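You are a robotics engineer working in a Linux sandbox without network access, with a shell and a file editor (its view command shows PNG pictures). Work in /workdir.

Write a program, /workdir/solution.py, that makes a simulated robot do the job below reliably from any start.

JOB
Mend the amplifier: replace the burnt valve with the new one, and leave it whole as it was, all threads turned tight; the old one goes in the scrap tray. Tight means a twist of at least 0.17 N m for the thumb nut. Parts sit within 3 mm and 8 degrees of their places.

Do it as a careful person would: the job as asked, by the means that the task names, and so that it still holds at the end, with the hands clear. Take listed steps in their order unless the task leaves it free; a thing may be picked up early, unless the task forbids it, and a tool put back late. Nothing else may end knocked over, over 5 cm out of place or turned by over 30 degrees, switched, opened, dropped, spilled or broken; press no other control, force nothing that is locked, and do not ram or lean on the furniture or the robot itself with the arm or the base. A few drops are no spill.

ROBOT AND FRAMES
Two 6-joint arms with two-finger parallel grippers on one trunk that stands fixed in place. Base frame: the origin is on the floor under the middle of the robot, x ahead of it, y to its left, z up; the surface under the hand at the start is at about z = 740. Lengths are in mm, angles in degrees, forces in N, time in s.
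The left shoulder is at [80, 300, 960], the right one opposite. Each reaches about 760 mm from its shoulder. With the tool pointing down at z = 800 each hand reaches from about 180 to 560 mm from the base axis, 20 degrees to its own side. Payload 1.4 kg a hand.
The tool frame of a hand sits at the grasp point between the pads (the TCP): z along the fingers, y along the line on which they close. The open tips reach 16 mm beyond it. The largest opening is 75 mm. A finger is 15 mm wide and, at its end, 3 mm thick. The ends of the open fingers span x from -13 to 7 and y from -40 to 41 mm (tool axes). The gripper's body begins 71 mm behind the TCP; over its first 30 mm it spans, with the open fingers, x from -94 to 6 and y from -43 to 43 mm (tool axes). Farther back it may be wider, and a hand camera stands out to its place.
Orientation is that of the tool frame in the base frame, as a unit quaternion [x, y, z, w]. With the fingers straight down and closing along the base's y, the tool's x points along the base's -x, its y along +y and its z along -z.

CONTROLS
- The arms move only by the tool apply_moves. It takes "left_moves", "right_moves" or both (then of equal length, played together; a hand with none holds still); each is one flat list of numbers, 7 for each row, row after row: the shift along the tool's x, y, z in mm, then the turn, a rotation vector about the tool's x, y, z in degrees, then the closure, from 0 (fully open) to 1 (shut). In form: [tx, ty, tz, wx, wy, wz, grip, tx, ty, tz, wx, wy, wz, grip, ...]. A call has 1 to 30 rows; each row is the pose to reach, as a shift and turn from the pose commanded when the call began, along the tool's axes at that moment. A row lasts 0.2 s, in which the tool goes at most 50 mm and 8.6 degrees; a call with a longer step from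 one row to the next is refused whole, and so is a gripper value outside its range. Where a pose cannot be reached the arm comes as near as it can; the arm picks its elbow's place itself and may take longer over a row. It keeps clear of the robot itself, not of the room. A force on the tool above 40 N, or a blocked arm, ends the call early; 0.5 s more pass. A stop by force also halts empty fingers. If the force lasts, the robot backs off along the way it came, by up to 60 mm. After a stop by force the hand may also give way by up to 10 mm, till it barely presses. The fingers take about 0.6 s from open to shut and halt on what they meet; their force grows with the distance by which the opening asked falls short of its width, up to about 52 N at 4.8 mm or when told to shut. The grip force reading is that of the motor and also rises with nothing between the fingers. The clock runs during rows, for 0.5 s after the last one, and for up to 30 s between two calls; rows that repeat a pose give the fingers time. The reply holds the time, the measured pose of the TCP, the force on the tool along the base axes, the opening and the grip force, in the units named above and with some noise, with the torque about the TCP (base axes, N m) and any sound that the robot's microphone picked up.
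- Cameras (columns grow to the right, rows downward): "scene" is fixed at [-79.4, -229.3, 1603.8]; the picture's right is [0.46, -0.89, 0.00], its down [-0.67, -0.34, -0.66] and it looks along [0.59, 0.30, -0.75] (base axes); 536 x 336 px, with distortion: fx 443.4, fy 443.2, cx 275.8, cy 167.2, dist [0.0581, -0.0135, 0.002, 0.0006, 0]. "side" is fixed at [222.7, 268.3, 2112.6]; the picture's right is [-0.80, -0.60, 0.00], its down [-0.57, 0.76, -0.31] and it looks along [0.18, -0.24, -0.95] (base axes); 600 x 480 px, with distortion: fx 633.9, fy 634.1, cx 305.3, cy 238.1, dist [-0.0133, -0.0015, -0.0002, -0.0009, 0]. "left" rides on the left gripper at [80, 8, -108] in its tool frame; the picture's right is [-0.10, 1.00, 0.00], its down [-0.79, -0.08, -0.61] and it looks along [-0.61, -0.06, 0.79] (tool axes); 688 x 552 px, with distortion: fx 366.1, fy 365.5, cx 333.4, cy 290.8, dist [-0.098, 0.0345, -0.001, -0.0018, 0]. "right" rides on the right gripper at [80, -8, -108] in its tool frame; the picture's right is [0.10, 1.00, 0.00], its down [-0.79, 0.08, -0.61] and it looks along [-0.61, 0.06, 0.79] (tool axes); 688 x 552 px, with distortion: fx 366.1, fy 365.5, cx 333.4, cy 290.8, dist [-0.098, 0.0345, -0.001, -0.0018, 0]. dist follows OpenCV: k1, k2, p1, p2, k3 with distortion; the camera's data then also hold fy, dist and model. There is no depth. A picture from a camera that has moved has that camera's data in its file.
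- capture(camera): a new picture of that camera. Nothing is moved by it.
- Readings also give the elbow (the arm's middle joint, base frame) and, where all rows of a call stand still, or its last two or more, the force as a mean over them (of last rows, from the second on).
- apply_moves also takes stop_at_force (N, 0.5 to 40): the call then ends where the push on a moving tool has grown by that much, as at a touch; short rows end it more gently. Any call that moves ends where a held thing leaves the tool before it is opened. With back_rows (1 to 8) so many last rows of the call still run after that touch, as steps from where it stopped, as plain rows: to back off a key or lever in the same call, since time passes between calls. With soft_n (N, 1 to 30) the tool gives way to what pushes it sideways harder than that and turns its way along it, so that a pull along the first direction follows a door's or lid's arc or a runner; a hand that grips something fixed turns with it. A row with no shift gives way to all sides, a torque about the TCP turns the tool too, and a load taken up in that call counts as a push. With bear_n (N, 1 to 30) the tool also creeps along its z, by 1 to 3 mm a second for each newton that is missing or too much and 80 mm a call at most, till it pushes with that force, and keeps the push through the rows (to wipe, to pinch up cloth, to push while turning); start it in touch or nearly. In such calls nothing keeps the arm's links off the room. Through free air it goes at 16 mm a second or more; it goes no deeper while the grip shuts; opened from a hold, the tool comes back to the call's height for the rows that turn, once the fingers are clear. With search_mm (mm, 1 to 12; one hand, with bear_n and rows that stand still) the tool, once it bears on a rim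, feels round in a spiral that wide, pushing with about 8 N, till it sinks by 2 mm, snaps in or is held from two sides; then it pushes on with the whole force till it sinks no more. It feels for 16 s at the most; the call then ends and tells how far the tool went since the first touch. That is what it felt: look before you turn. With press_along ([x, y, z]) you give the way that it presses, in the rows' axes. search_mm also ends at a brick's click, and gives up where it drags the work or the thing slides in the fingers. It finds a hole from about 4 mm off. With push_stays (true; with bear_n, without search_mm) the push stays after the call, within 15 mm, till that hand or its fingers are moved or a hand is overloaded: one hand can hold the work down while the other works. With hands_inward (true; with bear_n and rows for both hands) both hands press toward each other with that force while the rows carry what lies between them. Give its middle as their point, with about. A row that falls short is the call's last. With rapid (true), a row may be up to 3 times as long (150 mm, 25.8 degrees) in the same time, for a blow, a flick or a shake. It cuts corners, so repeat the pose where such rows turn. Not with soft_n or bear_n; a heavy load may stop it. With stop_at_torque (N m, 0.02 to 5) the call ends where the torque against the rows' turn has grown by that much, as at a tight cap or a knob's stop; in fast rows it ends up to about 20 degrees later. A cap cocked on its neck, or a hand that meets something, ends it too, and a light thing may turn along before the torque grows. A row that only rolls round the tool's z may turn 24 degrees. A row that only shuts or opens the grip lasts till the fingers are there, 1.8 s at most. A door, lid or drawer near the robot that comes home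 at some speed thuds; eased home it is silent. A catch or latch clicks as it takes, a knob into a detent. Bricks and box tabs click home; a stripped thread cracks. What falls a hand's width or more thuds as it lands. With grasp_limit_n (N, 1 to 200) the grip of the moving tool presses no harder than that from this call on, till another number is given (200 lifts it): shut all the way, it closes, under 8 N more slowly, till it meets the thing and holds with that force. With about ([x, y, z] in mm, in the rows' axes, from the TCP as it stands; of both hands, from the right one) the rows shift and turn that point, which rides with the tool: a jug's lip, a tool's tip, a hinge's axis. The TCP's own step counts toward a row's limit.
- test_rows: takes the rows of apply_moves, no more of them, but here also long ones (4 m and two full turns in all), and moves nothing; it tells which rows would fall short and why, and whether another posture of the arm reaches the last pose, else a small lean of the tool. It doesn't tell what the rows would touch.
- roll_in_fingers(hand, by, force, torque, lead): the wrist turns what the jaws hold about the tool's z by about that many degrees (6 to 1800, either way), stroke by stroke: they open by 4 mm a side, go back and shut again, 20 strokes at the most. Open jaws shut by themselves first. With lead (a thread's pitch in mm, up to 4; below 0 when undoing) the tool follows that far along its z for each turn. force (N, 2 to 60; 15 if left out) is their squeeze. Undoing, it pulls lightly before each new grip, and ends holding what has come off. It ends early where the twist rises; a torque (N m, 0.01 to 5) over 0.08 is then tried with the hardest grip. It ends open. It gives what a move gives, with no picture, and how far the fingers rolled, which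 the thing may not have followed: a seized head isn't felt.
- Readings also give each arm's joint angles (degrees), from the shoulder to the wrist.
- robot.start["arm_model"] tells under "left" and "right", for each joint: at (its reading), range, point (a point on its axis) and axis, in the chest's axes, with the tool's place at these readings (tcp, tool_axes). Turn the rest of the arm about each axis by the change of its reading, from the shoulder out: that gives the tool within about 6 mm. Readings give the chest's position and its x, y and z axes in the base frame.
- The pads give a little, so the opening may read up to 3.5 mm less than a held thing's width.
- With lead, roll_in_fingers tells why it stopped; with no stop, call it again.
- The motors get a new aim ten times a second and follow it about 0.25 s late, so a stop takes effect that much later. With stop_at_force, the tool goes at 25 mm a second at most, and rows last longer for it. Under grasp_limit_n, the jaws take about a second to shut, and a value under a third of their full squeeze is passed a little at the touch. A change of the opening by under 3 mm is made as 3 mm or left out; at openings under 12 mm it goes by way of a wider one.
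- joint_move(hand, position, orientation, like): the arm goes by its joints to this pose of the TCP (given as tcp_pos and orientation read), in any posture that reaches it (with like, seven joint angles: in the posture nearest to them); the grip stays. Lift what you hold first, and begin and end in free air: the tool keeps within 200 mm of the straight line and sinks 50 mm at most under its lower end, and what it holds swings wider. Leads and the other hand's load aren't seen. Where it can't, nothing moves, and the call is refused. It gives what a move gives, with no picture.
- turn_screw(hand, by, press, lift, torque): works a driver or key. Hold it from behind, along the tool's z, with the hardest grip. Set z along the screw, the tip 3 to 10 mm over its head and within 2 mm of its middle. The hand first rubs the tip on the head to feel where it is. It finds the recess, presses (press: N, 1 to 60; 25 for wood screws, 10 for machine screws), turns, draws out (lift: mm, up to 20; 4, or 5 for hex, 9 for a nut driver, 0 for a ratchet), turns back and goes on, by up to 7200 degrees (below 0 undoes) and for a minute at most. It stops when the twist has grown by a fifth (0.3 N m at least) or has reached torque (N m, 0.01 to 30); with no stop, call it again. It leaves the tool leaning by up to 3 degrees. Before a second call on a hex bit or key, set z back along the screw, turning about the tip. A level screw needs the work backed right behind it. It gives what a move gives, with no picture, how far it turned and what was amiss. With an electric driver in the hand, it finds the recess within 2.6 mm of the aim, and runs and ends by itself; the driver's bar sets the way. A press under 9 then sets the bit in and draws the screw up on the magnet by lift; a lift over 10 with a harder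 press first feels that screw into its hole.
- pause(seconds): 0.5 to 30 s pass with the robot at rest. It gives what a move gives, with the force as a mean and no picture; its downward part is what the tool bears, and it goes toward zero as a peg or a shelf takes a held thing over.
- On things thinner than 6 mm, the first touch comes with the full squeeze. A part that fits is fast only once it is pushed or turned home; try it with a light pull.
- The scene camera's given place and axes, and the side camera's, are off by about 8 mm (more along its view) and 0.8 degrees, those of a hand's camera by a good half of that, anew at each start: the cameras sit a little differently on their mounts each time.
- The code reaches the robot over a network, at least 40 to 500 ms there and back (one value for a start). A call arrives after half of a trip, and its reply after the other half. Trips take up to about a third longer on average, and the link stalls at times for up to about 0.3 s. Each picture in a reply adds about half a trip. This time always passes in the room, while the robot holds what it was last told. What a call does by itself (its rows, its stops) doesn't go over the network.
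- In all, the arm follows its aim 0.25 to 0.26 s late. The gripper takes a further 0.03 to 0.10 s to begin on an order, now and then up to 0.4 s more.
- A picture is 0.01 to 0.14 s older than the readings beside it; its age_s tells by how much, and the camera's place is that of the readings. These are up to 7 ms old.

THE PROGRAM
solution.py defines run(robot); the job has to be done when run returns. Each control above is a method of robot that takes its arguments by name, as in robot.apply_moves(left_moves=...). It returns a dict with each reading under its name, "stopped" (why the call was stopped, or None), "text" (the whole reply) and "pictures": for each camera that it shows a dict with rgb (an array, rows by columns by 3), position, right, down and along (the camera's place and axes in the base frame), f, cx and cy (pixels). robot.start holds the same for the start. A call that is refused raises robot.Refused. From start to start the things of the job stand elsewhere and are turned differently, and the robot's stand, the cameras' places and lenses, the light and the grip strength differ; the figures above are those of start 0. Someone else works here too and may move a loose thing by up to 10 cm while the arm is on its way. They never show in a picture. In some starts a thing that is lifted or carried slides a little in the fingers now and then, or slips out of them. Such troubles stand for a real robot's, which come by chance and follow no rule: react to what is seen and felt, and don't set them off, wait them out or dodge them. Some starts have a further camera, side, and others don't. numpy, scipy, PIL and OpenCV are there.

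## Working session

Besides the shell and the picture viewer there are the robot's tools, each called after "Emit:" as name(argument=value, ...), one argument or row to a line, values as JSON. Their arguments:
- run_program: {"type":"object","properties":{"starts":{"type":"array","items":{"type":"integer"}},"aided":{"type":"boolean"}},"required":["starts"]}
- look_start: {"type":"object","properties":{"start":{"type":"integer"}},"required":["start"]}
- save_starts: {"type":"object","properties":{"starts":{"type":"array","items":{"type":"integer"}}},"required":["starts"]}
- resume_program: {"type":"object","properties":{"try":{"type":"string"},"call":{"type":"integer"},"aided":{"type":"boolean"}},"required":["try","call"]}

Start 0 reads:
time: 0.0
left_tcp_pos: [304.8, 300.4, 882.3]
left_orientation: [0.011, 1.0, 0.007, 0.0]
left_contact_force: [-0.4, -1.2, 0.1]
left_wrist_torque: [-0.01, 0.0, -0.02]
left_opening: 74.9
left_grasp_force: 0.0
left_joint angles: [0.6, 8.0, 0.0, 118.9, 53.1, 90.8, -0.7]
left_elbow: [116.9, 299.1, 1221.0]
right_tcp_pos: [397.9, -305.6, 884.7]
right_orientation: [-0.003, 1.0, -0.006, 0.006]
right_contact_force: [-0.3, -0.5, 0.1]
right_wrist_torque: [0.02, -0.01, -0.02]
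right_opening: 74.9
right_grasp_force: 0.0
right_joint angles: [-0.5, 26.3, 0.0, 93.8, 59.2, 90.7, -0.8]
right_elbow: [197.1, -301.0, 1197.1]
chest position: [-0.1, 0.1, 960.0]
chest axes: [[1.0, 0.0, 0.0], [0.0, 1.0, 0.0], [0.0, 0.0, 1.0]]
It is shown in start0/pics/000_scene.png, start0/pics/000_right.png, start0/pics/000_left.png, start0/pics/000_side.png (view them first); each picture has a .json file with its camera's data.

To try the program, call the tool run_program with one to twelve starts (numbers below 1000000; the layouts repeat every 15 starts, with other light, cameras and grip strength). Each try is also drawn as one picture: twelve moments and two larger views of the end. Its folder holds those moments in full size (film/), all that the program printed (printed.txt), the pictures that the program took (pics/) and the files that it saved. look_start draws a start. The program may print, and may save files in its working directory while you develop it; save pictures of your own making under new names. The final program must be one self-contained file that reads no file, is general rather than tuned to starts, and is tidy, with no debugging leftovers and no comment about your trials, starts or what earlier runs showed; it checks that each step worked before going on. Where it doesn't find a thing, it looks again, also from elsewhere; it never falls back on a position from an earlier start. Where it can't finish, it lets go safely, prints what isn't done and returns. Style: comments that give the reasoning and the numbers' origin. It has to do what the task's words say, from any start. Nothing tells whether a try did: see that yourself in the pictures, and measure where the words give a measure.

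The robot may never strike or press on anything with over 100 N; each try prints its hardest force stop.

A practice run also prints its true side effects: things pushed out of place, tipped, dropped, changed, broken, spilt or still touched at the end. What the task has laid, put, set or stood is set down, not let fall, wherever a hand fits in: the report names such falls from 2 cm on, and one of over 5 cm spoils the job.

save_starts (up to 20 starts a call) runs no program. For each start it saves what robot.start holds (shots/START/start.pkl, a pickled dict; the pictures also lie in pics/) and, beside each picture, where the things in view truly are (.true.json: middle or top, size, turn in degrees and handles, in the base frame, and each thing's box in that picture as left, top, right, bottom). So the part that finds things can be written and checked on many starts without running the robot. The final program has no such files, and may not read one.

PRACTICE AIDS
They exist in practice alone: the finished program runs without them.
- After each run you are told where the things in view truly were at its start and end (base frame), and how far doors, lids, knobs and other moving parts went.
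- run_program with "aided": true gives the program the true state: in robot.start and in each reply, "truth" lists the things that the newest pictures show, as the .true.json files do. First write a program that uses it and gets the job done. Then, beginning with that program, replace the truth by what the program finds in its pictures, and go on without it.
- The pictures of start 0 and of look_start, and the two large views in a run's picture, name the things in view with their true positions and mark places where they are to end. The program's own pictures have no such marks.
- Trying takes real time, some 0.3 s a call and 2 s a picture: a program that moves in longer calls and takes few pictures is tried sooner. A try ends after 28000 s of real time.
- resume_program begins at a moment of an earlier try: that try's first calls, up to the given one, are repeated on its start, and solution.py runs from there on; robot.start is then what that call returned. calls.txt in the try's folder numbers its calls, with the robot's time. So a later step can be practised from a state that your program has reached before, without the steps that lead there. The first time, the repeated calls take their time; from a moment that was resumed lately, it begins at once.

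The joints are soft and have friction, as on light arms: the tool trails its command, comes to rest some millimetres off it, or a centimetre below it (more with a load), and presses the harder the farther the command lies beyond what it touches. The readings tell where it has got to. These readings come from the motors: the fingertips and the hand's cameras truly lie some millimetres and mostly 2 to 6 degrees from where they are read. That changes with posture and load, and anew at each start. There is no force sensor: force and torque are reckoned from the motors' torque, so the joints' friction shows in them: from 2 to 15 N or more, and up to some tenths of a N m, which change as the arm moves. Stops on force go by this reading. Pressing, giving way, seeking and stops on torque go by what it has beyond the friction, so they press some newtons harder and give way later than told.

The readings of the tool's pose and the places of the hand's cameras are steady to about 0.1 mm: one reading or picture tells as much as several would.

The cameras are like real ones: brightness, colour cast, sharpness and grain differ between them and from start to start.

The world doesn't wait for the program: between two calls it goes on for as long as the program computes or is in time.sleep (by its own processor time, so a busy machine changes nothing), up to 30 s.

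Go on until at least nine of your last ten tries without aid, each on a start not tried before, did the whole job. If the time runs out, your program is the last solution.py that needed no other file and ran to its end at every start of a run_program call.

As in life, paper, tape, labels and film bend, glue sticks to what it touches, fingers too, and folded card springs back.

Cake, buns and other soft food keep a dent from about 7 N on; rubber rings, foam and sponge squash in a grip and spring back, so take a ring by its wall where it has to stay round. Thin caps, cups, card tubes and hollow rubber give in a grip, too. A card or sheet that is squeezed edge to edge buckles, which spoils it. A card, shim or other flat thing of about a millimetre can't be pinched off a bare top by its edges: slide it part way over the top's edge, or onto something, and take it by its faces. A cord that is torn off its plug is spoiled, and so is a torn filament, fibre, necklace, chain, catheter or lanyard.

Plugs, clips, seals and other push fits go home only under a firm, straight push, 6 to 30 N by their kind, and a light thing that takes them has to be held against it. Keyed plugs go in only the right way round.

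```bash
cd /workdir; ls -laR . | head -60; cat start0/pics/*.json; nproc; free -g; python3 -V; pip list 2>/dev/null
```

```text
.:
total 16
drwxr-xr-x  4 agent agent 4096 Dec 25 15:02 .
drwxr-xr-x 22 root  root  4096 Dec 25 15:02 ..
drwxr-xr-x  2 agent agent 4096 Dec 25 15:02 pics
drwxr-xr-x  3 agent agent 4096 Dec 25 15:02 start0

./pics:
total 8
drwxr-xr-x 2 agent agent 4096 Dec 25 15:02 .
drwxr-xr-x 4 agent agent 4096 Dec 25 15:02 ..

./start0:
total 12
drwxr-xr-x 3 agent agent 4096 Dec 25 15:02 .
drwxr-xr-x 4 agent agent 4096 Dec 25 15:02 ..
drwxr-xr-x 2 agent agent 4096 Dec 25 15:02 pics

./start0/pics:
total 1672
drwxr-xr-x 2 agent agent   4096 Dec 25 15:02 .
drwxr-xr-x 3 agent agent   4096 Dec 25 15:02 ..
-rw-r--r-- 1 agent agent    272 Jan  1  1970 000_left.json
-rw-r--r-- 1 agent agent 469041 Jan  1  1970 000_left.png
-rw-r--r-- 1 agent agent    273 Jan  1  1970 000_right.json
-rw-r--r-- 1 agent agent 497659 Jan  1  1970 000_right.png
-rw-r--r-- 1 agent agent    273 Jan  1  1970 000_scene.json
-rw-r--r-- 1 agent agent 269737 Jan  1  1970 000_scene.png
-rw-r--r-- 1 agent agent    276 Jan  1  1970 000_side.json
-rw-r--r-- 1 agent agent 443017 Jan  1  1970 000_side.png
{"position": [225.4, 308.0, 990.8], "right": [0.1186, 0.9928, 0.0135], "down": [0.7853, -0.1022, 0.6108], "along": [0.6077, -0.0618, -0.7918], "f": 366.1, "cx": 333.4, "cy": 290.8, "fy": 365.5, "dist": [-0.098, 0.0345, -0.001, -0.0018, 0], "model": "radial", "age_s": 0.1}{"position": [316.9, -311.2, 991.7], "right": [-0.1028, 0.9946, -0.0133], "down": [0.7802, 0.089, 0.6193], "along": [0.6171, 0.0533, -0.7851], "f": 366.1, "cx": 333.4, "cy": 290.8, "fy": 365.5, "dist": [-0.098, 0.0345, -0.001, -0.0018, 0], "model": "radial", "age_s": 0.09}{"position": [-79.4, -229.3, 1603.8], "right": [0.4569, -0.8895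, 0.0], "down": [-0.6677, -0.343, -0.6607], "along": [0.5877, 0.3019, -0.7506], "f": 443.4, "cx": 275.8, "cy": 167.2, "fy": 443.2, "dist": [0.0581, -0.0135, 0.002, 0.0006, 0], "model": "radial", "age_s": 0.116}{"position": [222.7, 268.3, 2112.6], "right": [-0.8002, -0.5998, 0.0], "down": [-0.571, 0.7618, -0.3061], "along": [0.1836, -0.2449, -0.952], "f": 633.9, "cx": 305.3, "cy": 238.1, "fy": 634.1, "dist": [-0.0133, -0.0015, -0.0002, -0.0009, 0], "model": "radial", "age_s": 0.109}2
               total        used        free      shared  buff/cache   available
Mem:               3           0           3           0           0           3
Swap:              0           0           0
Python 3.13.15
```

View /workdir/start0/pics/000_scene.png

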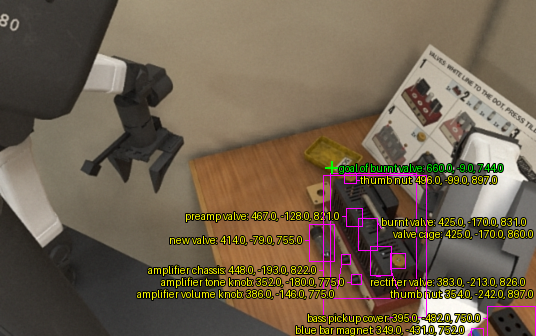

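View /workdir/start0/pics/000_right.png

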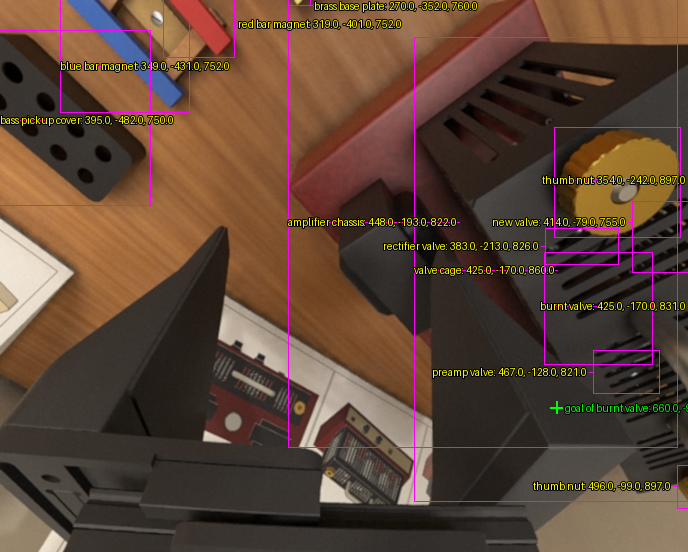

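View /workdir/start0/pics/000_left.png

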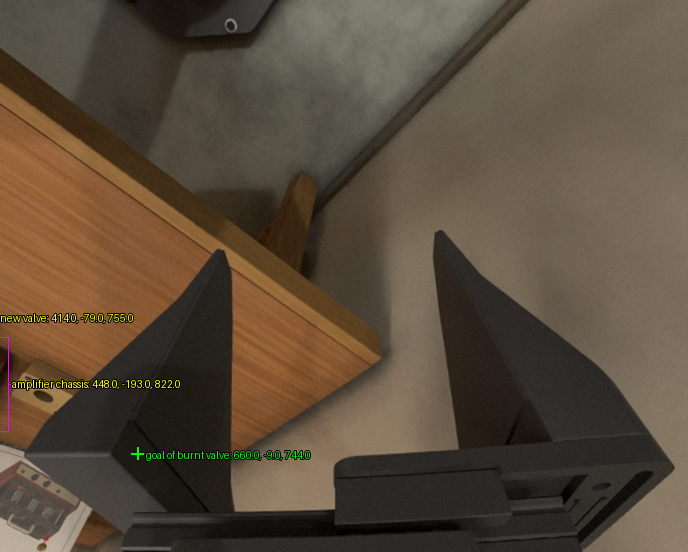

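View /workdir/start0/pics/000_side.png

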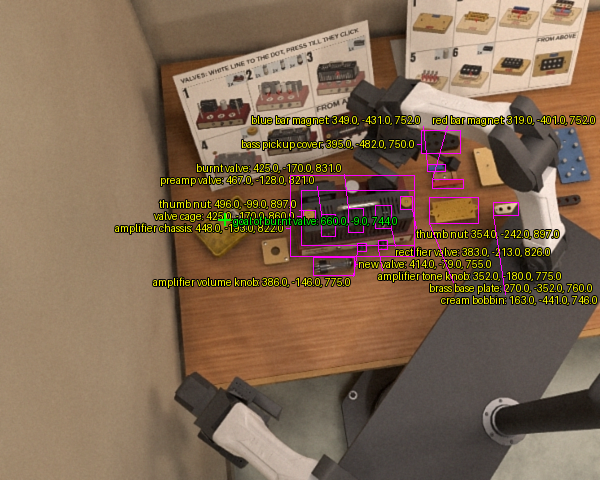

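Emit:
save_starts(
  starts=[0,1,2,3,4,5,6,7,8,9,10,11,12,13,14],
)

```text
shots/0: start.pkl, pics/000_scene.true.json, pics/000_right.true.json, pics/000_left.true.json, pics/000_side.true.json
shots/1: start.pkl, pics/000_scene.true.json, pics/000_right.true.json, pics/000_left.true.json, pics/000_side.true.json
shots/2: start.pkl, pics/000_scene.true.json, pics/000_right.true.json, pics/000_left.true.json, pics/000_side.true.json
shots/3: start.pkl, pics/000_scene.true.json, pics/000_right.true.json, pics/000_left.true.json, pics/000_side.true.json
shots/4: start.pkl, pics/000_scene.true.json, pics/000_right.true.json, pics/000_left.true.json, pics/000_side.true.json
shots/5: start.pkl, pics/000_scene.true.json, pics/000_right.true.json, pics/000_left.true.json, pics/000_side.true.json
shots/6: start.pkl, pics/000_scene.true.json, pics/000_right.true.json, pics/000_left.true.json, pics/000_side.true.json
shots/7: start.pkl, pics/000_scene.true.json, pics/000_right.true.json, pics/000_left.true.json, pics/000_side.true.json
shots/8: start.pkl, pics/000_scene.true.json, pics/000_right.true.json, pics/000_left.true.json, pics/000_side.true.json
shots/9: start.pkl, pics/000_scene.true.json, pics/000_right.true.json, pics/000_left.true.json, pics/000_side.true.json
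shots/10: start.pkl, pics/000_scene.true.json, pics/000_right.true.json, pics/000_left.true.json, pics/000_side.true.json
shots/11: start.pkl, pics/000_scene.true.json, pics/000_right.true.json, pics/000_left.true.json, pics/000_side.true.json
shots/12: start.pkl, pics/000_scene.true.json, pics/000_right.true.json, pics/000_left.true.json, pics/000_side.true.json
shots/13: start.pkl, pics/000_scene.true.json, pics/000_right.true.json, pics/000_left.true.json, pics/000_side.true.json
shots/14: start.pkl, pics/000_scene.true.json, pics/000_right.true.json, pics/000_left.true.json, pics/000_side.true.json
```

```bash
cd /workdir; ls shots/0 shots/0/pics; cat shots/0/pics/000_side.true.json; echo; python3 -c "
import pickle,pprint
s=pickle.load(open('shots/0/start.pkl','rb'))
for k,v in s.items():
    if k=='pictures':
        for c,p in v.items(): print(c,{a:(b if a!='rgb' else b.shape) for a,b in p.items()})
    else: print(k,v)
"; python3 -c "import numpy,scipy,cv2,PIL;print(numpy.__version__,scipy.__version__,cv2.__version__,PIL.__version__)"; python3 -c "import matplotlib"; python3 -c "import torch"; which gcc g++ cc
```

```text
shots/0:
pics
start.pkl

shots/0/pics:
000_left.json
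000_left.png
000_left.true.json
000_right.json
000_right.png
000_right.true.json
000_scene.json
000_scene.png
000_scene.true.json
000_side.json
000_side.png
000_side.true.json
{"time_s": 0.0, "things": [{"name": "valve cage", "centre": [425.0, -170.0, 860.0], "size": [226.0, 62.0, 128.0], "yaw": -135.0, "tilt": 0, "foot_top_z": [796.0, 924.0], "handles": [[425.0, -170.0, 918.0]], "box": [301, 190, 414, 245]}, {"name": "preamp valve", "centre": [467.0, -128.0, 821.0], "size": [32.0, 32.0, 72.0], "yaw": -135.0, "tilt": 0, "foot_top_z": [785.0, 857.0], "box": [321, 214, 335, 236]}, {"name": "new valve", "centre": [414.0, -79.0, 755.0], "size": [32.0, 32.0, 92.0], "yaw": 144.0, "tilt": 92, "foot_top_z": [735.0, 775.0], "box": [313, 257, 354, 275]}, {"name": "rectifier valve", "centre": [383.0, -213.0, 826.0], "size": [32.0, 32.0, 82.0], "yaw": -135.0, "tilt": 0, "foot_top_z": [785.0, 867.0], "box": [375, 205, 391, 228]}, {"name": "thumb nut", "centre": [496.0, -99.0, 897.0], "size": [24.0, 23.0, 14.0], "yaw": -135.0, "tilt": 0, "foot_top_z": [890.0, 904.0], "box": [303, 210, 315, 222]}, {"name": "thumb nut", "centre": [354.0, -242.0, 897.0], "size": [24.0, 23.0, 14.0], "yaw": -135.0, "tilt": 0, "foot_top_z": [890.0, 904.0], "box": [400, 196, 412, 209]}, {"name": "burnt valve", "centre": [425.0, -170.0, 831.0], "size": [32.0, 32.0, 92.0], "yaw": -135.0, "tilt": 0, "foot_top_z": [785.0, 877.0], "box": [348, 208, 363, 232]}, {"name": "amp scrap", "top": [660.0, -9.0, 744.0], "size": [79.0, 124.0], "yaw": 168.0}, {"name": "amplifier chassis", "centre": [448.0, -193.0, 822.0], "size": [260.0, 140.0, 165.0], "yaw": -135.0, "tilt": 0, "foot_top_z": [740.0, 905.0], "box": [290, 175, 414, 256]}, {"name": "amplifier tone knob", "centre": [352.0, -180.0, 775.0], "moves": "turns", "axis":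 [0.71, -0.71, 0.0], "pivot": [357.0, -184.0, 775.0], "now": -135.0, "shut_open": [-135.0, 135.0], "box": [378, 240, 387, 249]}, {"name": "red bar magnet", "centre": [319.0, -401.0, 752.0], "size": [72.0, 12.0, 6.0], "yaw": -135.0, "tilt": 0, "foot_top_z": [749.0, 755.0], "box": [432, 179, 463, 188]}, {"name": "blue bar magnet", "centre": [349.0, -431.0, 752.0], "size": [72.0, 12.0, 6.0], "yaw": -135.0, "tilt": 0, "foot_top_z": [749.0, 755.0], "box": [427, 164, 445, 171]}, {"name": "brass base plate", "centre": [270.0, -352.0, 760.0], "size": [114.0, 50.0, 16.0], "yaw": -135.0, "tilt": 0, "foot_top_z": [752.0, 768.0], "box": [429, 197, 478, 223]}, {"name": "amplifier volume knob", "centre": [386.0, -146.0, 775.0], "moves": "turns", "axis": [0.71, -0.71, 0.0], "pivot": [390.0, -150.0, 775.0], "now": -135.0, "shut_open": [-135.0, 135.0], "box": [357, 243, 366, 251]}, {"name": "bass pickup cover", "centre": [395.0, -482.0, 750.0], "size": [91.0, 48.0, 21.0], "yaw": -135.0, "tilt": 0, "foot_top_z": [740.0, 761.0], "box": [421, 130, 460, 153]}, {"name": "cream bobbin", "centre": [163.0, -441.0, 746.0], "size": [86.0, 21.0, 12.0], "yaw": -135.0, "tilt": 0, "foot_top_z": [740.0, 752.0], "box": [493, 202, 518, 215]}]}
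stopped None
text time: 0.0
left_tcp_pos: [304.8, 300.4, 882.3]
left_orientation: [0.011, 1.0, 0.007, 0.0]
left_contact_force: [-0.4, -1.2, 0.1]
left_wrist_torque: [-0.01, 0.0, -0.02]
left_opening: 74.9
left_grasp_force: 0.0
left_joint angles: [0.6, 8.0, 0.0, 118.9, 53.1, 90.8, -0.7]
left_elbow: [116.9, 299.1, 1221.0]
right_tcp_pos: [397.9, -305.6, 884.7]
right_orientation: [-0.003, 1.0, -0.006, 0.006]
right_contact_force: [-0.3, -0.5, 0.1]
right_wrist_torque: [0.02, -0.01, -0.02]
right_opening: 74.9
right_grasp_force: 0.0
right_joint angles: [-0.5, 26.3, 0.0, 93.8, 59.2, 90.7, -0.8]
right_elbow: [197.1, -301.0, 1197.1]
chest position: [-0.1, 0.1, 960.0]
chest axes: [[1.0, 0.0, 0.0], [0.0, 1.0, 0.0], [0.0, 0.0, 1.0]]
time 0.0
left_tcp_pos [304.8, 300.4, 882.3]
left_orientation [0.011, 1.0, 0.007, 0.0]
left_contact_force [-0.4, -1.2, 0.1]
left_wrist_torque [-0.01, 0.0, -0.02]
left_opening 74.9
left_grasp_force 0.0
left_joint angles [0.6, 8.0, 0.0, 118.9, 53.1, 90.8, -0.7]
left_elbow [116.9, 299.1, 1221.0]
right_tcp_pos [397.9, -305.6, 884.7]
right_orientation [-0.003, 1.0, -0.006, 0.006]
right_contact_force [-0.3, -0.5, 0.1]
right_wrist_torque [0.02, -0.01, -0.02]
right_opening 74.9
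right_grasp_force 0.0
right_joint angles [-0.5, 26.3, 0.0, 93.8, 59.2, 90.7, -0.8]
right_elbow [197.1, -301.0, 1197.1]
chest position [-0.1, 0.1, 960.0]
chest axes [[1.0, 0.0, 0.0], [0.0, 1.0, 0.0], [0.0, 0.0, 1.0]]
scene {'position': array([ -79.4, -229.3, 1603.8]), 'right': array([ 0.4569, -0.8895,  0.    ]), 'down': array([-0.6677, -0.343 , -0.6607]), 'along': array([ 0.5877,  0.3019, -0.7506]), 'f': 443.4, 'cx': 275.8, 'cy': 167.2, 'fy': 443.2, 'dist': array([ 0.0581, -0.0135,  0.002 ,  0.0006,  0.    ]), 'model': 'radial', 'age_s': 0.116, 'rgb': (336, 536, 3)}
right {'position': array([ 316.9, -311.2,  991.7]), 'right': array([-0.1028,  0.9946, -0.0133]), 'down': array([0.7802, 0.089 , 0.6193]), 'along': array([ 0.6171,  0.0533, -0.7851]), 'f': 366.1, 'cx': 333.4, 'cy': 290.8, 'fy': 365.5, 'dist': array([-0.098 ,  0.0345, -0.001 , -0.0018,  0.    ]), 'model': 'radial', 'age_s': 0.09, 'rgb': (552, 688, 3)}
left {'position': array([225.4, 308. , 990.8]), 'right': array([0.1186, 0.9928, 0.0135]), 'down': array([ 0.7853, -0.1022,  0.6108]), 'along': array([ 0.6077, -0.0618, -0.7918]), 'f': 366.1, 'cx': 333.4, 'cy': 290.8, 'fy': 365.5, 'dist': array([-0.098 ,  0.0345, -0.001 , -0.0018,  0.    ]), 'model': 'radial', 'age_s': 0.1, 'rgb': (552, 688, 3)}
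side {'position': array([ 222.7,  268.3, 2112.6]), 'right': array([-0.8002, -0.5998,  0.    ]), 'down': array([-0.571 ,  0.7618, -0.3061]), 'along': array([ 0.1836, -0.2449, -0.952 ]), 'f': 633.9, 'cx': 305.3, 'cy': 238.1, 'fy': 634.1, 'dist': array([-0.0133, -0.0015, -0.0002, -0.0009,  0.    ]), 'model': 'radial', 'age_s': 0.109, 'rgb': (480, 600, 3)}
arm_model {'left': {'at': [0.55, 7.95, 0.0, 118.89, 53.12, 90.76, -0.67], 'range': [[-148.0, 173.0], [-88.0, 118.0], [0.0, 0.0], [2.0, 175.0], [-88.0, 88.0], [2.0, 178.0], [-118.0, 118.0]], 'point': [[60.0, 300.0, -40.9], [80.0, 299.8, 0.0], [80.0, 299.8, 0.0], [116.5, 299.4, 261.5], [348.6, 297.2, 162.6], [388.1, 296.8, 88.6], [348.6, 297.7, 53.3]], 'axis': [[0.0, 0.0, -1.0], [0.0096, 1.0, 0.0], [0.0, 0.0, 0.0], [0.0096, 1.0, 0.0], [0.0096, 1.0, 0.0], [1.0, -0.0096, 0.0007], [-0.0008, -0.0132, 0.9999]], 'slides': [False, False, False, False, False, False, False], 'tcp': [304.8, 300.4, -77.7], 'tool_axes': [[-0.9998, 0.0213, -0.0006], [0.0213, 0.9997, 0.0133], [0.0008, 0.0132, -0.9999]]}, 'right': {'at': [-0.51, 26.29, 0.0, 93.84, 59.2, 90.72, -0.81], 'range': [[-148.0, 173.0], [-88.0, 118.0], [0.0, 0.0], [2.0, 175.0], [-88.0, 88.0], [2.0, 178.0], [-118.0, 118.0]], 'point': [[60.0, -300.0, -40.9], [80.0, -300.2, 0.0], [80.0, -300.2, 0.0], [196.9, -301.2, 236.7], [438.9, -303.4, 165.6], [479.3, -303.8, 92.1], [440.2, -303.9, 56.3]], 'axis': [[0.0, 0.0, 1.0], [0.009, 1.0, 0.0], [0.0, 0.0, 0.0], [0.009, 1.0, 0.0], [0.009, 1.0, 0.0], [-0.9999, 0.009, -0.0117], [0.0116, -0.0126, -0.9999]], 'slides': [False, False, False, False, False, False, False], 'tcp': [397.7, -305.7, -75.2], 'tool_axes': [[-0.9999, -0.0052, -0.0115], [-0.0051, 0.9999, -0.0127], [0.0116, -0.0126, -0.9999]]}}
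2.3.5 1.16.1 4.12.0 12.3.0Traceback (most recent call last):
  File "<string>", line 1, in <module>
    import matplotlib
ModuleNotFoundError: No module named 'matplotlib'
Traceback (most recent call last):
  File "<string>", line 1, in <module>
    import torch
ModuleNotFoundError: No module named 'torch'
which: no gcc in (/usr/local/sbin:/usr/local/bin:/usr/sbin:/usr/bin:/sbin:/bin)
which: no g++ in (/usr/local/sbin:/usr/local/bin:/usr/sbin:/usr/bin:/sbin:/bin)
which: no cc in (/usr/local/sbin:/usr/local/bin:/usr/sbin:/usr/bin:/sbin:/bin)
```

```bash
cd /workdir; mkdir -p dev v; cat > dev/summ.py <<'E'
import json,glob,pickle,numpy as np
for s in range(15):
    st=pickle.load(open(f'shots/{s}/start.pkl','rb'))
    T={}
    for f in glob.glob(f'shots/{s}/pics/*.true.json'):
        for t in json.load(open(f))['things']:
            T[(t['name'],tuple(t.get('centre',t.get('top'))))]=t
    print('==',s,list(st['pictures']),st['left_tcp_pos'],st['right_tcp_pos'],st['chest position'], st['pictures']['scene']['position'])
    for (n,c),t in sorted(T.items()):
        if any(k in n for k in ['valve','nut','scrap','chassis']):
            print('   ',n,c,t.get('size'),t.get('yaw'),t.get('tilt'))
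    print('    others:',[(n,c[:2]) for (n,c) in T if not any(k in n for k in ['valve','nut','scrap','chassis','knob'])])
E
python3 dev/summ.py
cat > dev/mont.py <<'E'
import sys,cv2,numpy as np
def mont(files,out,cols,scale=1.0,crop=None):
    ims=[]
    for f in files:
        im=cv2.imread(f) if isinstance(f,str) else f
        if crop: im=im[crop[1]:crop[3],crop[0]:crop[2]]
        if scale!=1: im=cv2.resize(im,None,fx=scale,fy=scale,interpolation=cv2.INTER_CUBIC if scale>1 else cv2.INTER_AREA)
        im=im.copy()
        if isinstance(f,str): cv2.putText(im,f[-34:],(3,12),0,0.4,(0,255,255),1)
        ims.append(im)
    h=max(i.shape[0] for i in ims);w=max(i.shape[1] for i in ims)
    rows=(len(ims)+cols-1)//cols
    M=np.zeros((rows*h,cols*w,3),np.uint8)
    for k,i in enumerate(ims): M[k//cols*h:k//cols*h+i.shape[0],k%cols*w:k%cols*w+i.shape[1]]=i
    cv2.imwrite(out,M)
if __name__=='__main__':
    mont(sys.argv[4:],sys.argv[1],int(sys.argv[2]),float(sys.argv[3]))
E
python3 dev/mont.py v/scenes.png 3 1 $(for i in $(seq 0 14); do echo shots/$i/pics/000_scene.png; done)
```

```text
== 0 ['scene', 'right', 'left', 'side'] [304.8, 300.4, 882.3] [397.9, -305.6, 884.7] [-0.1, 0.1, 960.0] [ -79.4 -229.3 1603.8]
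    amp scrap (660.0, -9.0, 744.0) [79.0, 124.0] 168.0 None
    amplifier chassis (448.0, -193.0, 822.0) [260.0, 140.0, 165.0] -135.0 0
    burnt valve (425.0, -170.0, 831.0) [32.0, 32.0, 92.0] -135.0 0
    new valve (414.0, -79.0, 755.0) [32.0, 32.0, 92.0] 144.0 92
    preamp valve (467.0, -128.0, 821.0) [32.0, 32.0, 72.0] -135.0 0
    rectifier valve (383.0, -213.0, 826.0) [32.0, 32.0, 82.0] -135.0 0
    thumb nut (354.0, -242.0, 897.0) [24.0, 23.0, 14.0] -135.0 0
    thumb nut (496.0, -99.0, 897.0) [24.0, 23.0, 14.0] -135.0 0
    valve cage (425.0, -170.0, 860.0) [226.0, 62.0, 128.0] -135.0 0
    others: [('red bar magnet', (319.0, -401.0)), ('blue bar magnet', (349.0, -431.0)), ('brass base plate', (270.0, -352.0)), ('bass pickup cover', (395.0, -482.0)), ('cream bobbin', (163.0, -441.0))]
== 1 ['scene', 'right', 'left', 'side'] [305.1, 302.7, 881.6] [397.8, -298.2, 884.0] [-0.1, 0.1, 960.0] [-288.4  -52.9 1436.4]
    amp scrap (657.0, -69.0, 744.0) [79.0, 124.0] -112.0 None
    amplifier chassis (448.0, -193.0, 822.0) [260.0, 140.0, 165.0] -135.0 0
    burnt valve (425.0, -170.0, 831.0) [32.0, 32.0, 92.0] -135.0 0
    new valve (393.0, -86.0, 755.0) [32.0, 32.0, 92.0] 156.0 92
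    preamp valve (467.0, -128.0, 821.0) [32.0, 32.0, 72.0] -135.0 0
    rectifier valve (383.0, -213.0, 826.0) [32.0, 32.0, 82.0] -135.0 0
    thumb nut (354.0, -242.0, 897.0) [24.0, 23.0, 14.0] -135.0 0
    thumb nut (496.0, -99.0, 897.0) [24.0, 23.0, 14.0] -135.0 0
    valve cage (425.0, -170.0, 860.0) [226.0, 62.0, 128.0] -135.0 0
    others: [('red bar magnet', (319.0, -401.0)), ('brass base plate', (270.0, -352.0)), ('blue bar magnet', (349.0, -431.0)), ('bass pickup cover', (395.0, -482.0)), ('leaflet', (710.0, -330.0))]
== 2 ['scene', 'right', 'left', 'side'] [306.2, 301.2, 881.3] [304.5, -299.6, 881.8] [-0.0, -0.1, 959.9] [ 560.1 -610.4 1659.3]
    amp scrap (526.0, 56.0, 744.0) [79.0, 124.0] 101.0 None
    amplifier chassis (483.0, -228.0, 822.0) [260.0, 140.0, 165.0] -135.0 0
    burnt valve (460.0, -206.0, 831.0) [32.0, 32.0, 92.0] -135.0 0
    new valve (447.0, -79.0, 755.0) [32.0, 32.0, 92.0] 66.0 92
    preamp valve (503.0, -163.0, 821.0) [32.0, 32.0, 72.0] -135.0 0
    rectifier valve (418.0, -248.0, 826.0) [32.0, 32.0, 82.0] -135.0 0
    thumb nut (389.0, -277.0, 897.0) [24.0, 23.0, 14.0] -135.0 0
    thumb nut (532.0, -134.0, 897.0) [24.0, 23.0, 14.0] -135.0 0
    valve cage (460.0, -206.0, 860.0) [226.0, 62.0, 128.0] -135.0 0
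    others: [('brass base plate', (305.0, -387.0)), ('red bar magnet', (354.0, -436.0)), ('blue bar magnet', (384.0, -466.0)), ('cream bobbin', (199.0, -476.0)), ('bass pickup cover', (430.0, -518.0))]
== 3 ['scene', 'right', 'left', 'side'] [397.8, 304.6, 883.5] [397.3, -304.7, 882.5] [0.2, 0.2, 960.0] [-177.2 -529.7 1977.2]
    amp scrap (587.0, 348.0, 744.0) [79.0, 124.0] -104.0 None
    amplifier chassis (503.0, 130.0, 822.0) [260.0, 140.0, 165.0] -90.0 0
    burnt valve (471.0, 130.0, 831.0) [32.0, 32.0, 92.0] -90.0 0
    new valve (363.0, 336.0, 755.0) [32.0, 32.0, 92.0] -65.0 92
    preamp valve (471.0, 190.0, 821.0) [32.0, 32.0, 72.0] -90.0 0
    rectifier valve (471.0, 70.0, 826.0) [32.0, 32.0, 82.0] -90.0 0
    scrap tray (587.0, 348.0, 753.0) [85.0, 130.0, 26.0] -104.0 0
    thumb nut (471.0, 29.0, 897.0) [24.0, 23.0, 14.0] -90.0 0
    thumb nut (471.0, 231.0, 897.0) [24.0, 23.0, 14.0] -90.0 0
    valve cage (471.0, 130.0, 860.0) [226.0, 62.0, 128.0] -90.0 0
    others: [('black bobbin', (477.0, -364.0)), ('cream bobbin', (477.0, -246.0)), ('brass base plate', (490.0, -108.0)), ('red bar magnet', (559.0, -108.0))]
== 4 ['scene', 'right', 'left', 'side'] [157.7, 537.5, 880.9] [396.9, -304.8, 882.6] [-0.1, -0.3, 960.0] [  -7.1 -454.8 1625.4]
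    burnt valve (471.0, 230.0, 831.0) [32.0, 32.0, 92.0] -90.0 0
    new valve (394.0, 358.0, 755.0) [32.0, 32.0, 92.0] 175.0 92
    preamp valve (471.0, 290.0, 821.0) [32.0, 32.0, 72.0] -90.0 0
    rectifier valve (471.0, 170.0, 826.0) [32.0, 32.0, 82.0] -90.0 0
    scrap tray (545.0, 430.0, 753.0) [85.0, 130.0, 26.0] -93.0 0
    thumb nut (471.0, 129.0, 897.0) [24.0, 23.0, 14.0] -90.0 0
    thumb nut (471.0, 331.0, 897.0) [24.0, 23.0, 14.0] -90.0 0
    valve cage (471.0, 230.0, 860.0) [226.0, 62.0, 128.0] -90.0 0
    others: [('black bobbin', (477.0, -264.0)), ('cream bobbin', (477.0, -146.0)), ('brass base plate', (490.0, -8.0)), ('red bar magnet', (559.0, -8.0)), ('blue bar magnet', (601.0, -8.0)), ('bass pickup cover', (670.0, -12.0))]
== 5 ['scene', 'right', 'left', 'side'] [397.8, 305.0, 882.3] [396.9, -305.6, 882.3] [0.1, 0.1, 960.0] [ -24.5 -675.6 1922.4]
    amp scrap (608.0, 340.0, 744.0) [79.0, 124.0] -99.0 None
    amplifier chassis (503.0, 130.0, 822.0) [260.0, 140.0, 165.0] -90.0 0
    burnt valve (471.0, 130.0, 831.0) [32.0, 32.0, 92.0] -90.0 0
    new valve (397.0, 322.0, 755.0) [32.0, 32.0, 92.0] 149.0 92
    preamp valve (471.0, 190.0, 821.0) [32.0, 32.0, 72.0] -90.0 0
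    rectifier valve (471.0, 70.0, 826.0) [32.0, 32.0, 82.0] -90.0 0
    scrap tray (608.0, 340.0, 753.0) [85.0, 130.0, 26.0] -99.0 0
    thumb nut (471.0, 29.0, 897.0) [24.0, 23.0, 14.0] -90.0 0
    thumb nut (471.0, 231.0, 897.0) [24.0, 23.0, 14.0] -90.0 0
    valve cage (471.0, 130.0, 860.0) [226.0, 62.0, 128.0] -90.0 0
    others: [('black bobbin', (477.0, -364.0)), ('cream bobbin', (477.0, -246.0)), ('brass base plate', (490.0, -108.0)), ('red bar magnet', (559.0, -108.0))]
== 6 ['scene', 'right', 'left', 'side'] [306.1, 302.7, 881.9] [397.2, -299.0, 884.2] [-0.1, 0.0, 960.0] [-217.3 -203.5 1488. ]
    amp scrap (641.0, -47.0, 744.0) [79.0, 124.0] -164.0 None
    amplifier chassis (448.0, -193.0, 822.0) [260.0, 140.0, 165.0] -135.0 0
    burnt valve (425.0, -170.0, 831.0) [32.0, 32.0, 92.0] -135.0 0
    new valve (345.0, -95.0, 755.0) [32.0, 32.0, 92.0] 157.0 92
    preamp valve (467.0, -128.0, 821.0) [32.0, 32.0, 72.0] -135.0 0
    rectifier valve (383.0, -213.0, 826.0) [32.0, 32.0, 82.0] -135.0 0
    thumb nut (354.0, -242.0, 897.0) [24.0, 23.0, 14.0] -135.0 0
    thumb nut (496.0, -99.0, 897.0) [24.0, 23.0, 14.0] -135.0 0
    valve cage (425.0, -170.0, 860.0) [226.0, 62.0, 128.0] -135.0 0
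    others: [('red bar magnet', (319.0, -401.0)), ('brass base plate', (270.0, -352.0)), ('blue bar magnet', (349.0, -431.0)), ('bass pickup cover', (395.0, -482.0)), ('cream bobbin', (163.0, -441.0))]
== 7 ['scene', 'right', 'left', 'side'] [305.5, 299.0, 882.0] [396.9, -305.6, 884.8] [-0.1, -0.1, 960.1] [-276.9  -71.6 1437.9]
    amp scrap (608.0, 20.0, 744.0) [79.0, 124.0] 18.0 None
    amplifier chassis (448.0, -193.0, 822.0) [260.0, 140.0, 165.0] -135.0 0
    burnt valve (425.0, -170.0, 831.0) [32.0, 32.0, 92.0] -135.0 0
    new valve (408.0, -69.0, 755.0) [32.0, 32.0, 92.0] -117.0 93
    preamp valve (467.0, -128.0, 821.0) [32.0, 32.0, 72.0] -135.0 0
    rectifier valve (383.0, -213.0, 826.0) [32.0, 32.0, 82.0] -135.0 0
    thumb nut (354.0, -242.0, 897.0) [24.0, 23.0, 14.0] -135.0 0
    thumb nut (496.0, -99.0, 897.0) [24.0, 23.0, 14.0] -135.0 0
    valve cage (425.0, -170.0, 860.0) [226.0, 62.0, 128.0] -135.0 0
    others: [('red bar magnet', (319.0, -401.0)), ('brass base plate', (270.0, -352.0)), ('blue bar magnet', (349.0, -431.0)), ('bass pickup cover', (395.0, -482.0)), ('leaflet', (739.0, -352.0))]
== 8 ['scene', 'right', 'left', 'side'] [305.3, 301.5, 882.9] [397.1, -304.3, 885.1] [0.2, 0.1, 960.0] [ 203.4  140.2 1762.8]
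    amp scrap (654.0, -72.0, 744.0) [79.0, 124.0] -120.0 None
    amplifier chassis (448.0, -193.0, 822.0) [260.0, 140.0, 165.0] -135.0 0
    burnt valve (425.0, -170.0, 831.0) [32.0, 32.0, 92.0] -135.0 0
    new valve (504.0, 4.0, 755.0) [32.0, 32.0, 92.0] -35.0 93
    preamp valve (467.0, -128.0, 821.0) [32.0, 32.0, 72.0] -135.0 0
    rectifier valve (383.0, -213.0, 826.0) [32.0, 32.0, 82.0] -135.0 0
    thumb nut (354.0, -242.0, 897.0) [24.0, 23.0, 14.0] -135.0 0
    thumb nut (496.0, -99.0, 897.0) [24.0, 23.0, 14.0] -135.0 0
    valve cage (425.0, -170.0, 860.0) [226.0, 62.0, 128.0] -135.0 0
    others: [('red bar magnet', (319.0, -401.0)), ('brass base plate', (270.0, -352.0)), ('blue bar magnet', (349.0, -431.0)), ('bass pickup cover', (395.0, -482.0)), ('cream bobbin', (163.0, -441.0))]
== 9 ['scene', 'right', 'left', 'side'] [382.1, 222.7, 883.7] [218.1, -606.6, 883.4] [-0.0, -0.1, 960.0] [-248.2 -382.2 1650. ]
    amp scrap (643.0, -157.0, 744.0) [79.0, 124.0] -124.0 None
    burnt valve (425.0, -241.0, 831.0) [32.0, 32.0, 92.0] -135.0 0
    new valve (457.0, -106.0, 755.0) [32.0, 32.0, 92.0] -107.0 93
    preamp valve (467.0, -199.0, 821.0) [32.0, 32.0, 72.0] -135.0 0
    rectifier valve (383.0, -284.0, 826.0) [32.0, 32.0, 82.0] -135.0 0
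    thumb nut (354.0, -313.0, 897.0) [24.0, 23.0, 14.0] -135.0 0
    thumb nut (496.0, -170.0, 897.0) [24.0, 23.0, 14.0] -135.0 0
    valve cage (425.0, -241.0, 860.0) [226.0, 62.0, 128.0] -135.0 0
    others: [('cream bobbin', (163.0, -511.0)), ('black bobbin', (80.0, -595.0)), ('blue bar magnet', (349.0, -501.0)), ('red bar magnet', (319.0, -472.0)), ('bass pickup cover', (395.0, -553.0)), ('brass base plate', (270.0, -423.0)), ('leaflet', (434.0, -802.0))]
== 10 ['scene', 'right', 'left', 'side'] [305.1, 303.1, 882.3] [397.7, -305.7, 885.0] [-0.2, -0.1, 960.0] [-545.7 -352.4 1604.8]
    amp scrap (542.0, 54.0, 744.0) [79.0, 124.0] 94.0 None
    amplifier chassis (448.0, -193.0, 822.0) [260.0, 140.0, 165.0] -135.0 0
    burnt valve (425.0, -170.0, 831.0) [32.0, 32.0, 92.0] -135.0 0
    new valve (402.0, -28.0, 755.0) [32.0, 32.0, 92.0] -163.0 92
    preamp valve (467.0, -128.0, 821.0) [32.0, 32.0, 72.0] -135.0 0
    rectifier valve (383.0, -213.0, 826.0) [32.0, 32.0, 82.0] -135.0 0
    thumb nut (354.0, -242.0, 897.0) [24.0, 23.0, 14.0] -135.0 0
    thumb nut (496.0, -99.0, 897.0) [24.0, 23.0, 14.0] -135.0 0
    valve cage (425.0, -170.0, 860.0) [226.0, 62.0, 128.0] -135.0 0
    others: [('red bar magnet', (319.0, -401.0)), ('blue bar magnet', (349.0, -431.0)), ('brass base plate', (270.0, -352.0)), ('bass pickup cover', (395.0, -482.0)), ('cream bobbin', (163.0, -441.0))]
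== 11 ['scene', 'right', 'left', 'side'] [305.6, 296.7, 881.6] [398.3, -305.7, 885.4] [0.1, -0.2, 959.9] [-210.3 -292.6 1497.3]
    amp scrap (684.0, -104.0, 744.0) [79.0, 124.0] -156.0 None
    amplifier chassis (448.0, -193.0, 822.0) [260.0, 140.0, 165.0] -135.0 0
    burnt valve (425.0, -170.0, 831.0) [32.0, 32.0, 92.0] -135.0 0
    new valve (537.0, 53.0, 755.0) [32.0, 32.0, 92.0] 32.0 92
    preamp valve (467.0, -128.0, 821.0) [32.0, 32.0, 72.0] -135.0 0
    rectifier valve (383.0, -213.0, 826.0) [32.0, 32.0, 82.0] -135.0 0
    thumb nut (354.0, -242.0, 897.0) [24.0, 23.0, 14.0] -135.0 0
    thumb nut (496.0, -99.0, 897.0) [24.0, 23.0, 14.0] -135.0 0
    valve cage (425.0, -170.0, 860.0) [226.0, 62.0, 128.0] -135.0 0
    others: [('red bar magnet', (319.0, -401.0)), ('blue bar magnet', (349.0, -431.0)), ('brass base plate', (270.0, -352.0)), ('bass pickup cover', (395.0, -482.0)), ('cream bobbin', (163.0, -441.0))]
== 12 ['scene', 'right', 'left', 'side'] [305.9, 299.4, 881.7] [396.4, -296.9, 882.0] [-0.1, -0.3, 960.2] [ -73.9 -500.9 1555.4]
    amp scrap (557.0, 405.0, 744.0) [79.0, 124.0] -85.0 None
    amplifier chassis (453.0, 180.0, 822.0) [260.0, 140.0, 165.0] -90.0 0
    burnt valve (421.0, 180.0, 831.0) [32.0, 32.0, 92.0] -90.0 0
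    new valve (346.0, 298.0, 755.0) [32.0, 32.0, 92.0] 174.0 92
    preamp valve (421.0, 240.0, 821.0) [32.0, 32.0, 72.0] -90.0 0
    rectifier valve (421.0, 120.0, 826.0) [32.0, 32.0, 82.0] -90.0 0
    scrap tray (557.0, 405.0, 753.0) [85.0, 130.0, 26.0] -85.0 0
    thumb nut (421.0, 79.0, 897.0) [24.0, 23.0, 14.0] -90.0 0
    thumb nut (421.0, 281.0, 897.0) [24.0, 23.0, 14.0] -90.0 0
    valve cage (421.0, 180.0, 860.0) [226.0, 62.0, 128.0] -90.0 0
    others: [('black bobbin', (427.0, -314.0)), ('cream bobbin', (427.0, -196.0)), ('brass base plate', (440.0, -58.0)), ('red bar magnet', (509.0, -58.0))]
== 13 ['scene', 'right', 'left', 'side'] [304.7, 300.0, 881.3] [396.3, -299.4, 883.7] [-0.1, 0.1, 960.0] [-170.4 -234.9 1542.7]
    amp scrap (365.0, -39.0, 744.0) [79.0, 124.0] 108.0 None
    amplifier chassis (448.0, -193.0, 822.0) [260.0, 140.0, 165.0] -135.0 0
    burnt valve (425.0, -170.0, 831.0) [32.0, 32.0, 92.0] -135.0 0
    new valve (516.0, 58.0, 755.0) [32.0, 32.0, 92.0] -18.0 92
    preamp valve (467.0, -128.0, 821.0) [32.0, 32.0, 72.0] -135.0 0
    rectifier valve (383.0, -213.0, 826.0) [32.0, 32.0, 82.0] -135.0 0
    scrap tray (365.0, -39.0, 753.0) [85.0, 130.0, 26.0] 108.0 0
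    thumb nut (354.0, -242.0, 897.0) [24.0, 23.0, 14.0] -135.0 0
    thumb nut (496.0, -99.0, 897.0) [24.0, 23.0, 14.0] -135.0 0
    valve cage (425.0, -170.0, 860.0) [226.0, 62.0, 128.0] -135.0 0
    others: [('red bar magnet', (319.0, -401.0)), ('brass base plate', (270.0, -352.0)), ('blue bar magnet', (349.0, -431.0)), ('bass pickup cover', (395.0, -482.0))]
== 14 ['scene', 'right', 'left', 'side'] [305.5, 300.5, 882.1] [396.9, -299.4, 883.4] [-0.1, 0.0, 960.1] [-192.7 -169.1 1532.5]
    amp scrap (632.0, -56.0, 744.0) [79.0, 124.0] -161.0 None
    amplifier chassis (448.0, -193.0, 822.0) [260.0, 140.0, 165.0] -135.0 0
    burnt valve (425.0, -170.0, 831.0) [32.0, 32.0, 92.0] -135.0 0
    new valve (403.0, -17.0, 755.0) [32.0, 32.0, 92.0] 137.0 92
    preamp valve (467.0, -128.0, 821.0) [32.0, 32.0, 72.0] -135.0 0
    rectifier valve (383.0, -213.0, 826.0) [32.0, 32.0, 82.0] -135.0 0
    thumb nut (354.0, -242.0, 897.0) [24.0, 23.0, 14.0] -135.0 0
    thumb nut (496.0, -99.0, 897.0) [24.0, 23.0, 14.0] -135.0 0
    valve cage (425.0, -170.0, 860.0) [226.0, 62.0, 128.0] -135.0 0
    others: [('red bar magnet', (319.0, -401.0)), ('brass base plate', (270.0, -352.0)), ('blue bar magnet', (349.0, -431.0)), ('bass pickup cover', (395.0, -482.0)), ('cream bobbin', (163.0, -441.0))]
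```

View /workdir/v/scenes.png

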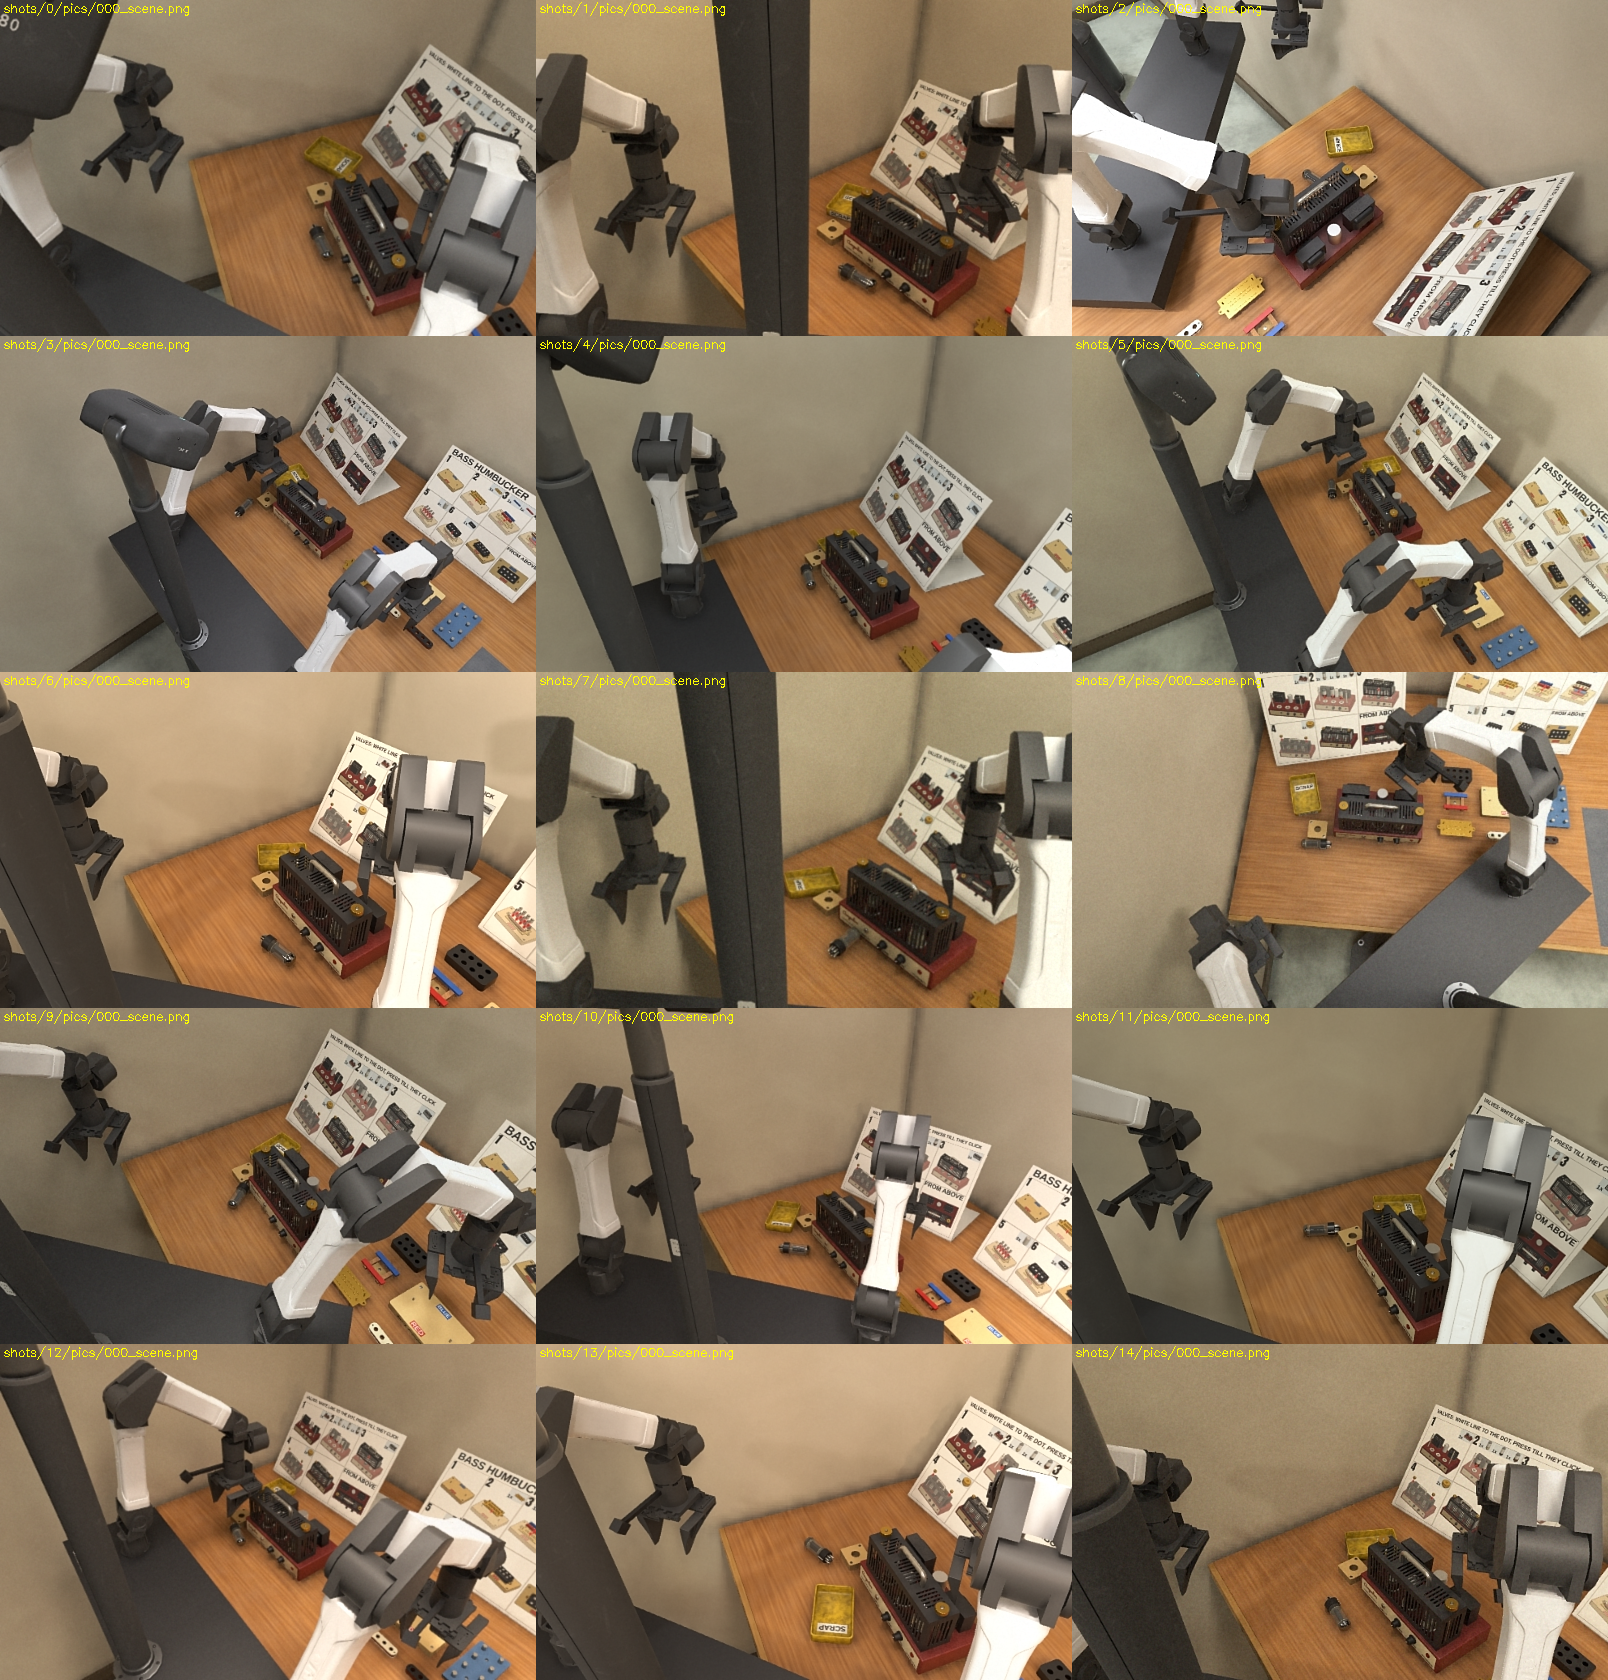

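```bash
cd /workdir; python3 dev/mont.py v/sides.png 4 0.8 $(for i in $(seq 0 14); do echo shots/$i/pics/000_side.png; done); python3 -c "
import cv2
im=cv2.imread('shots/0/pics/000_side.png')[10:300,160:480]
cv2.imwrite('v/a.png',cv2.resize(im,None,fx=4,fy=4,interpolation=cv2.INTER_CUBIC))"
```

```text
(no output)
```

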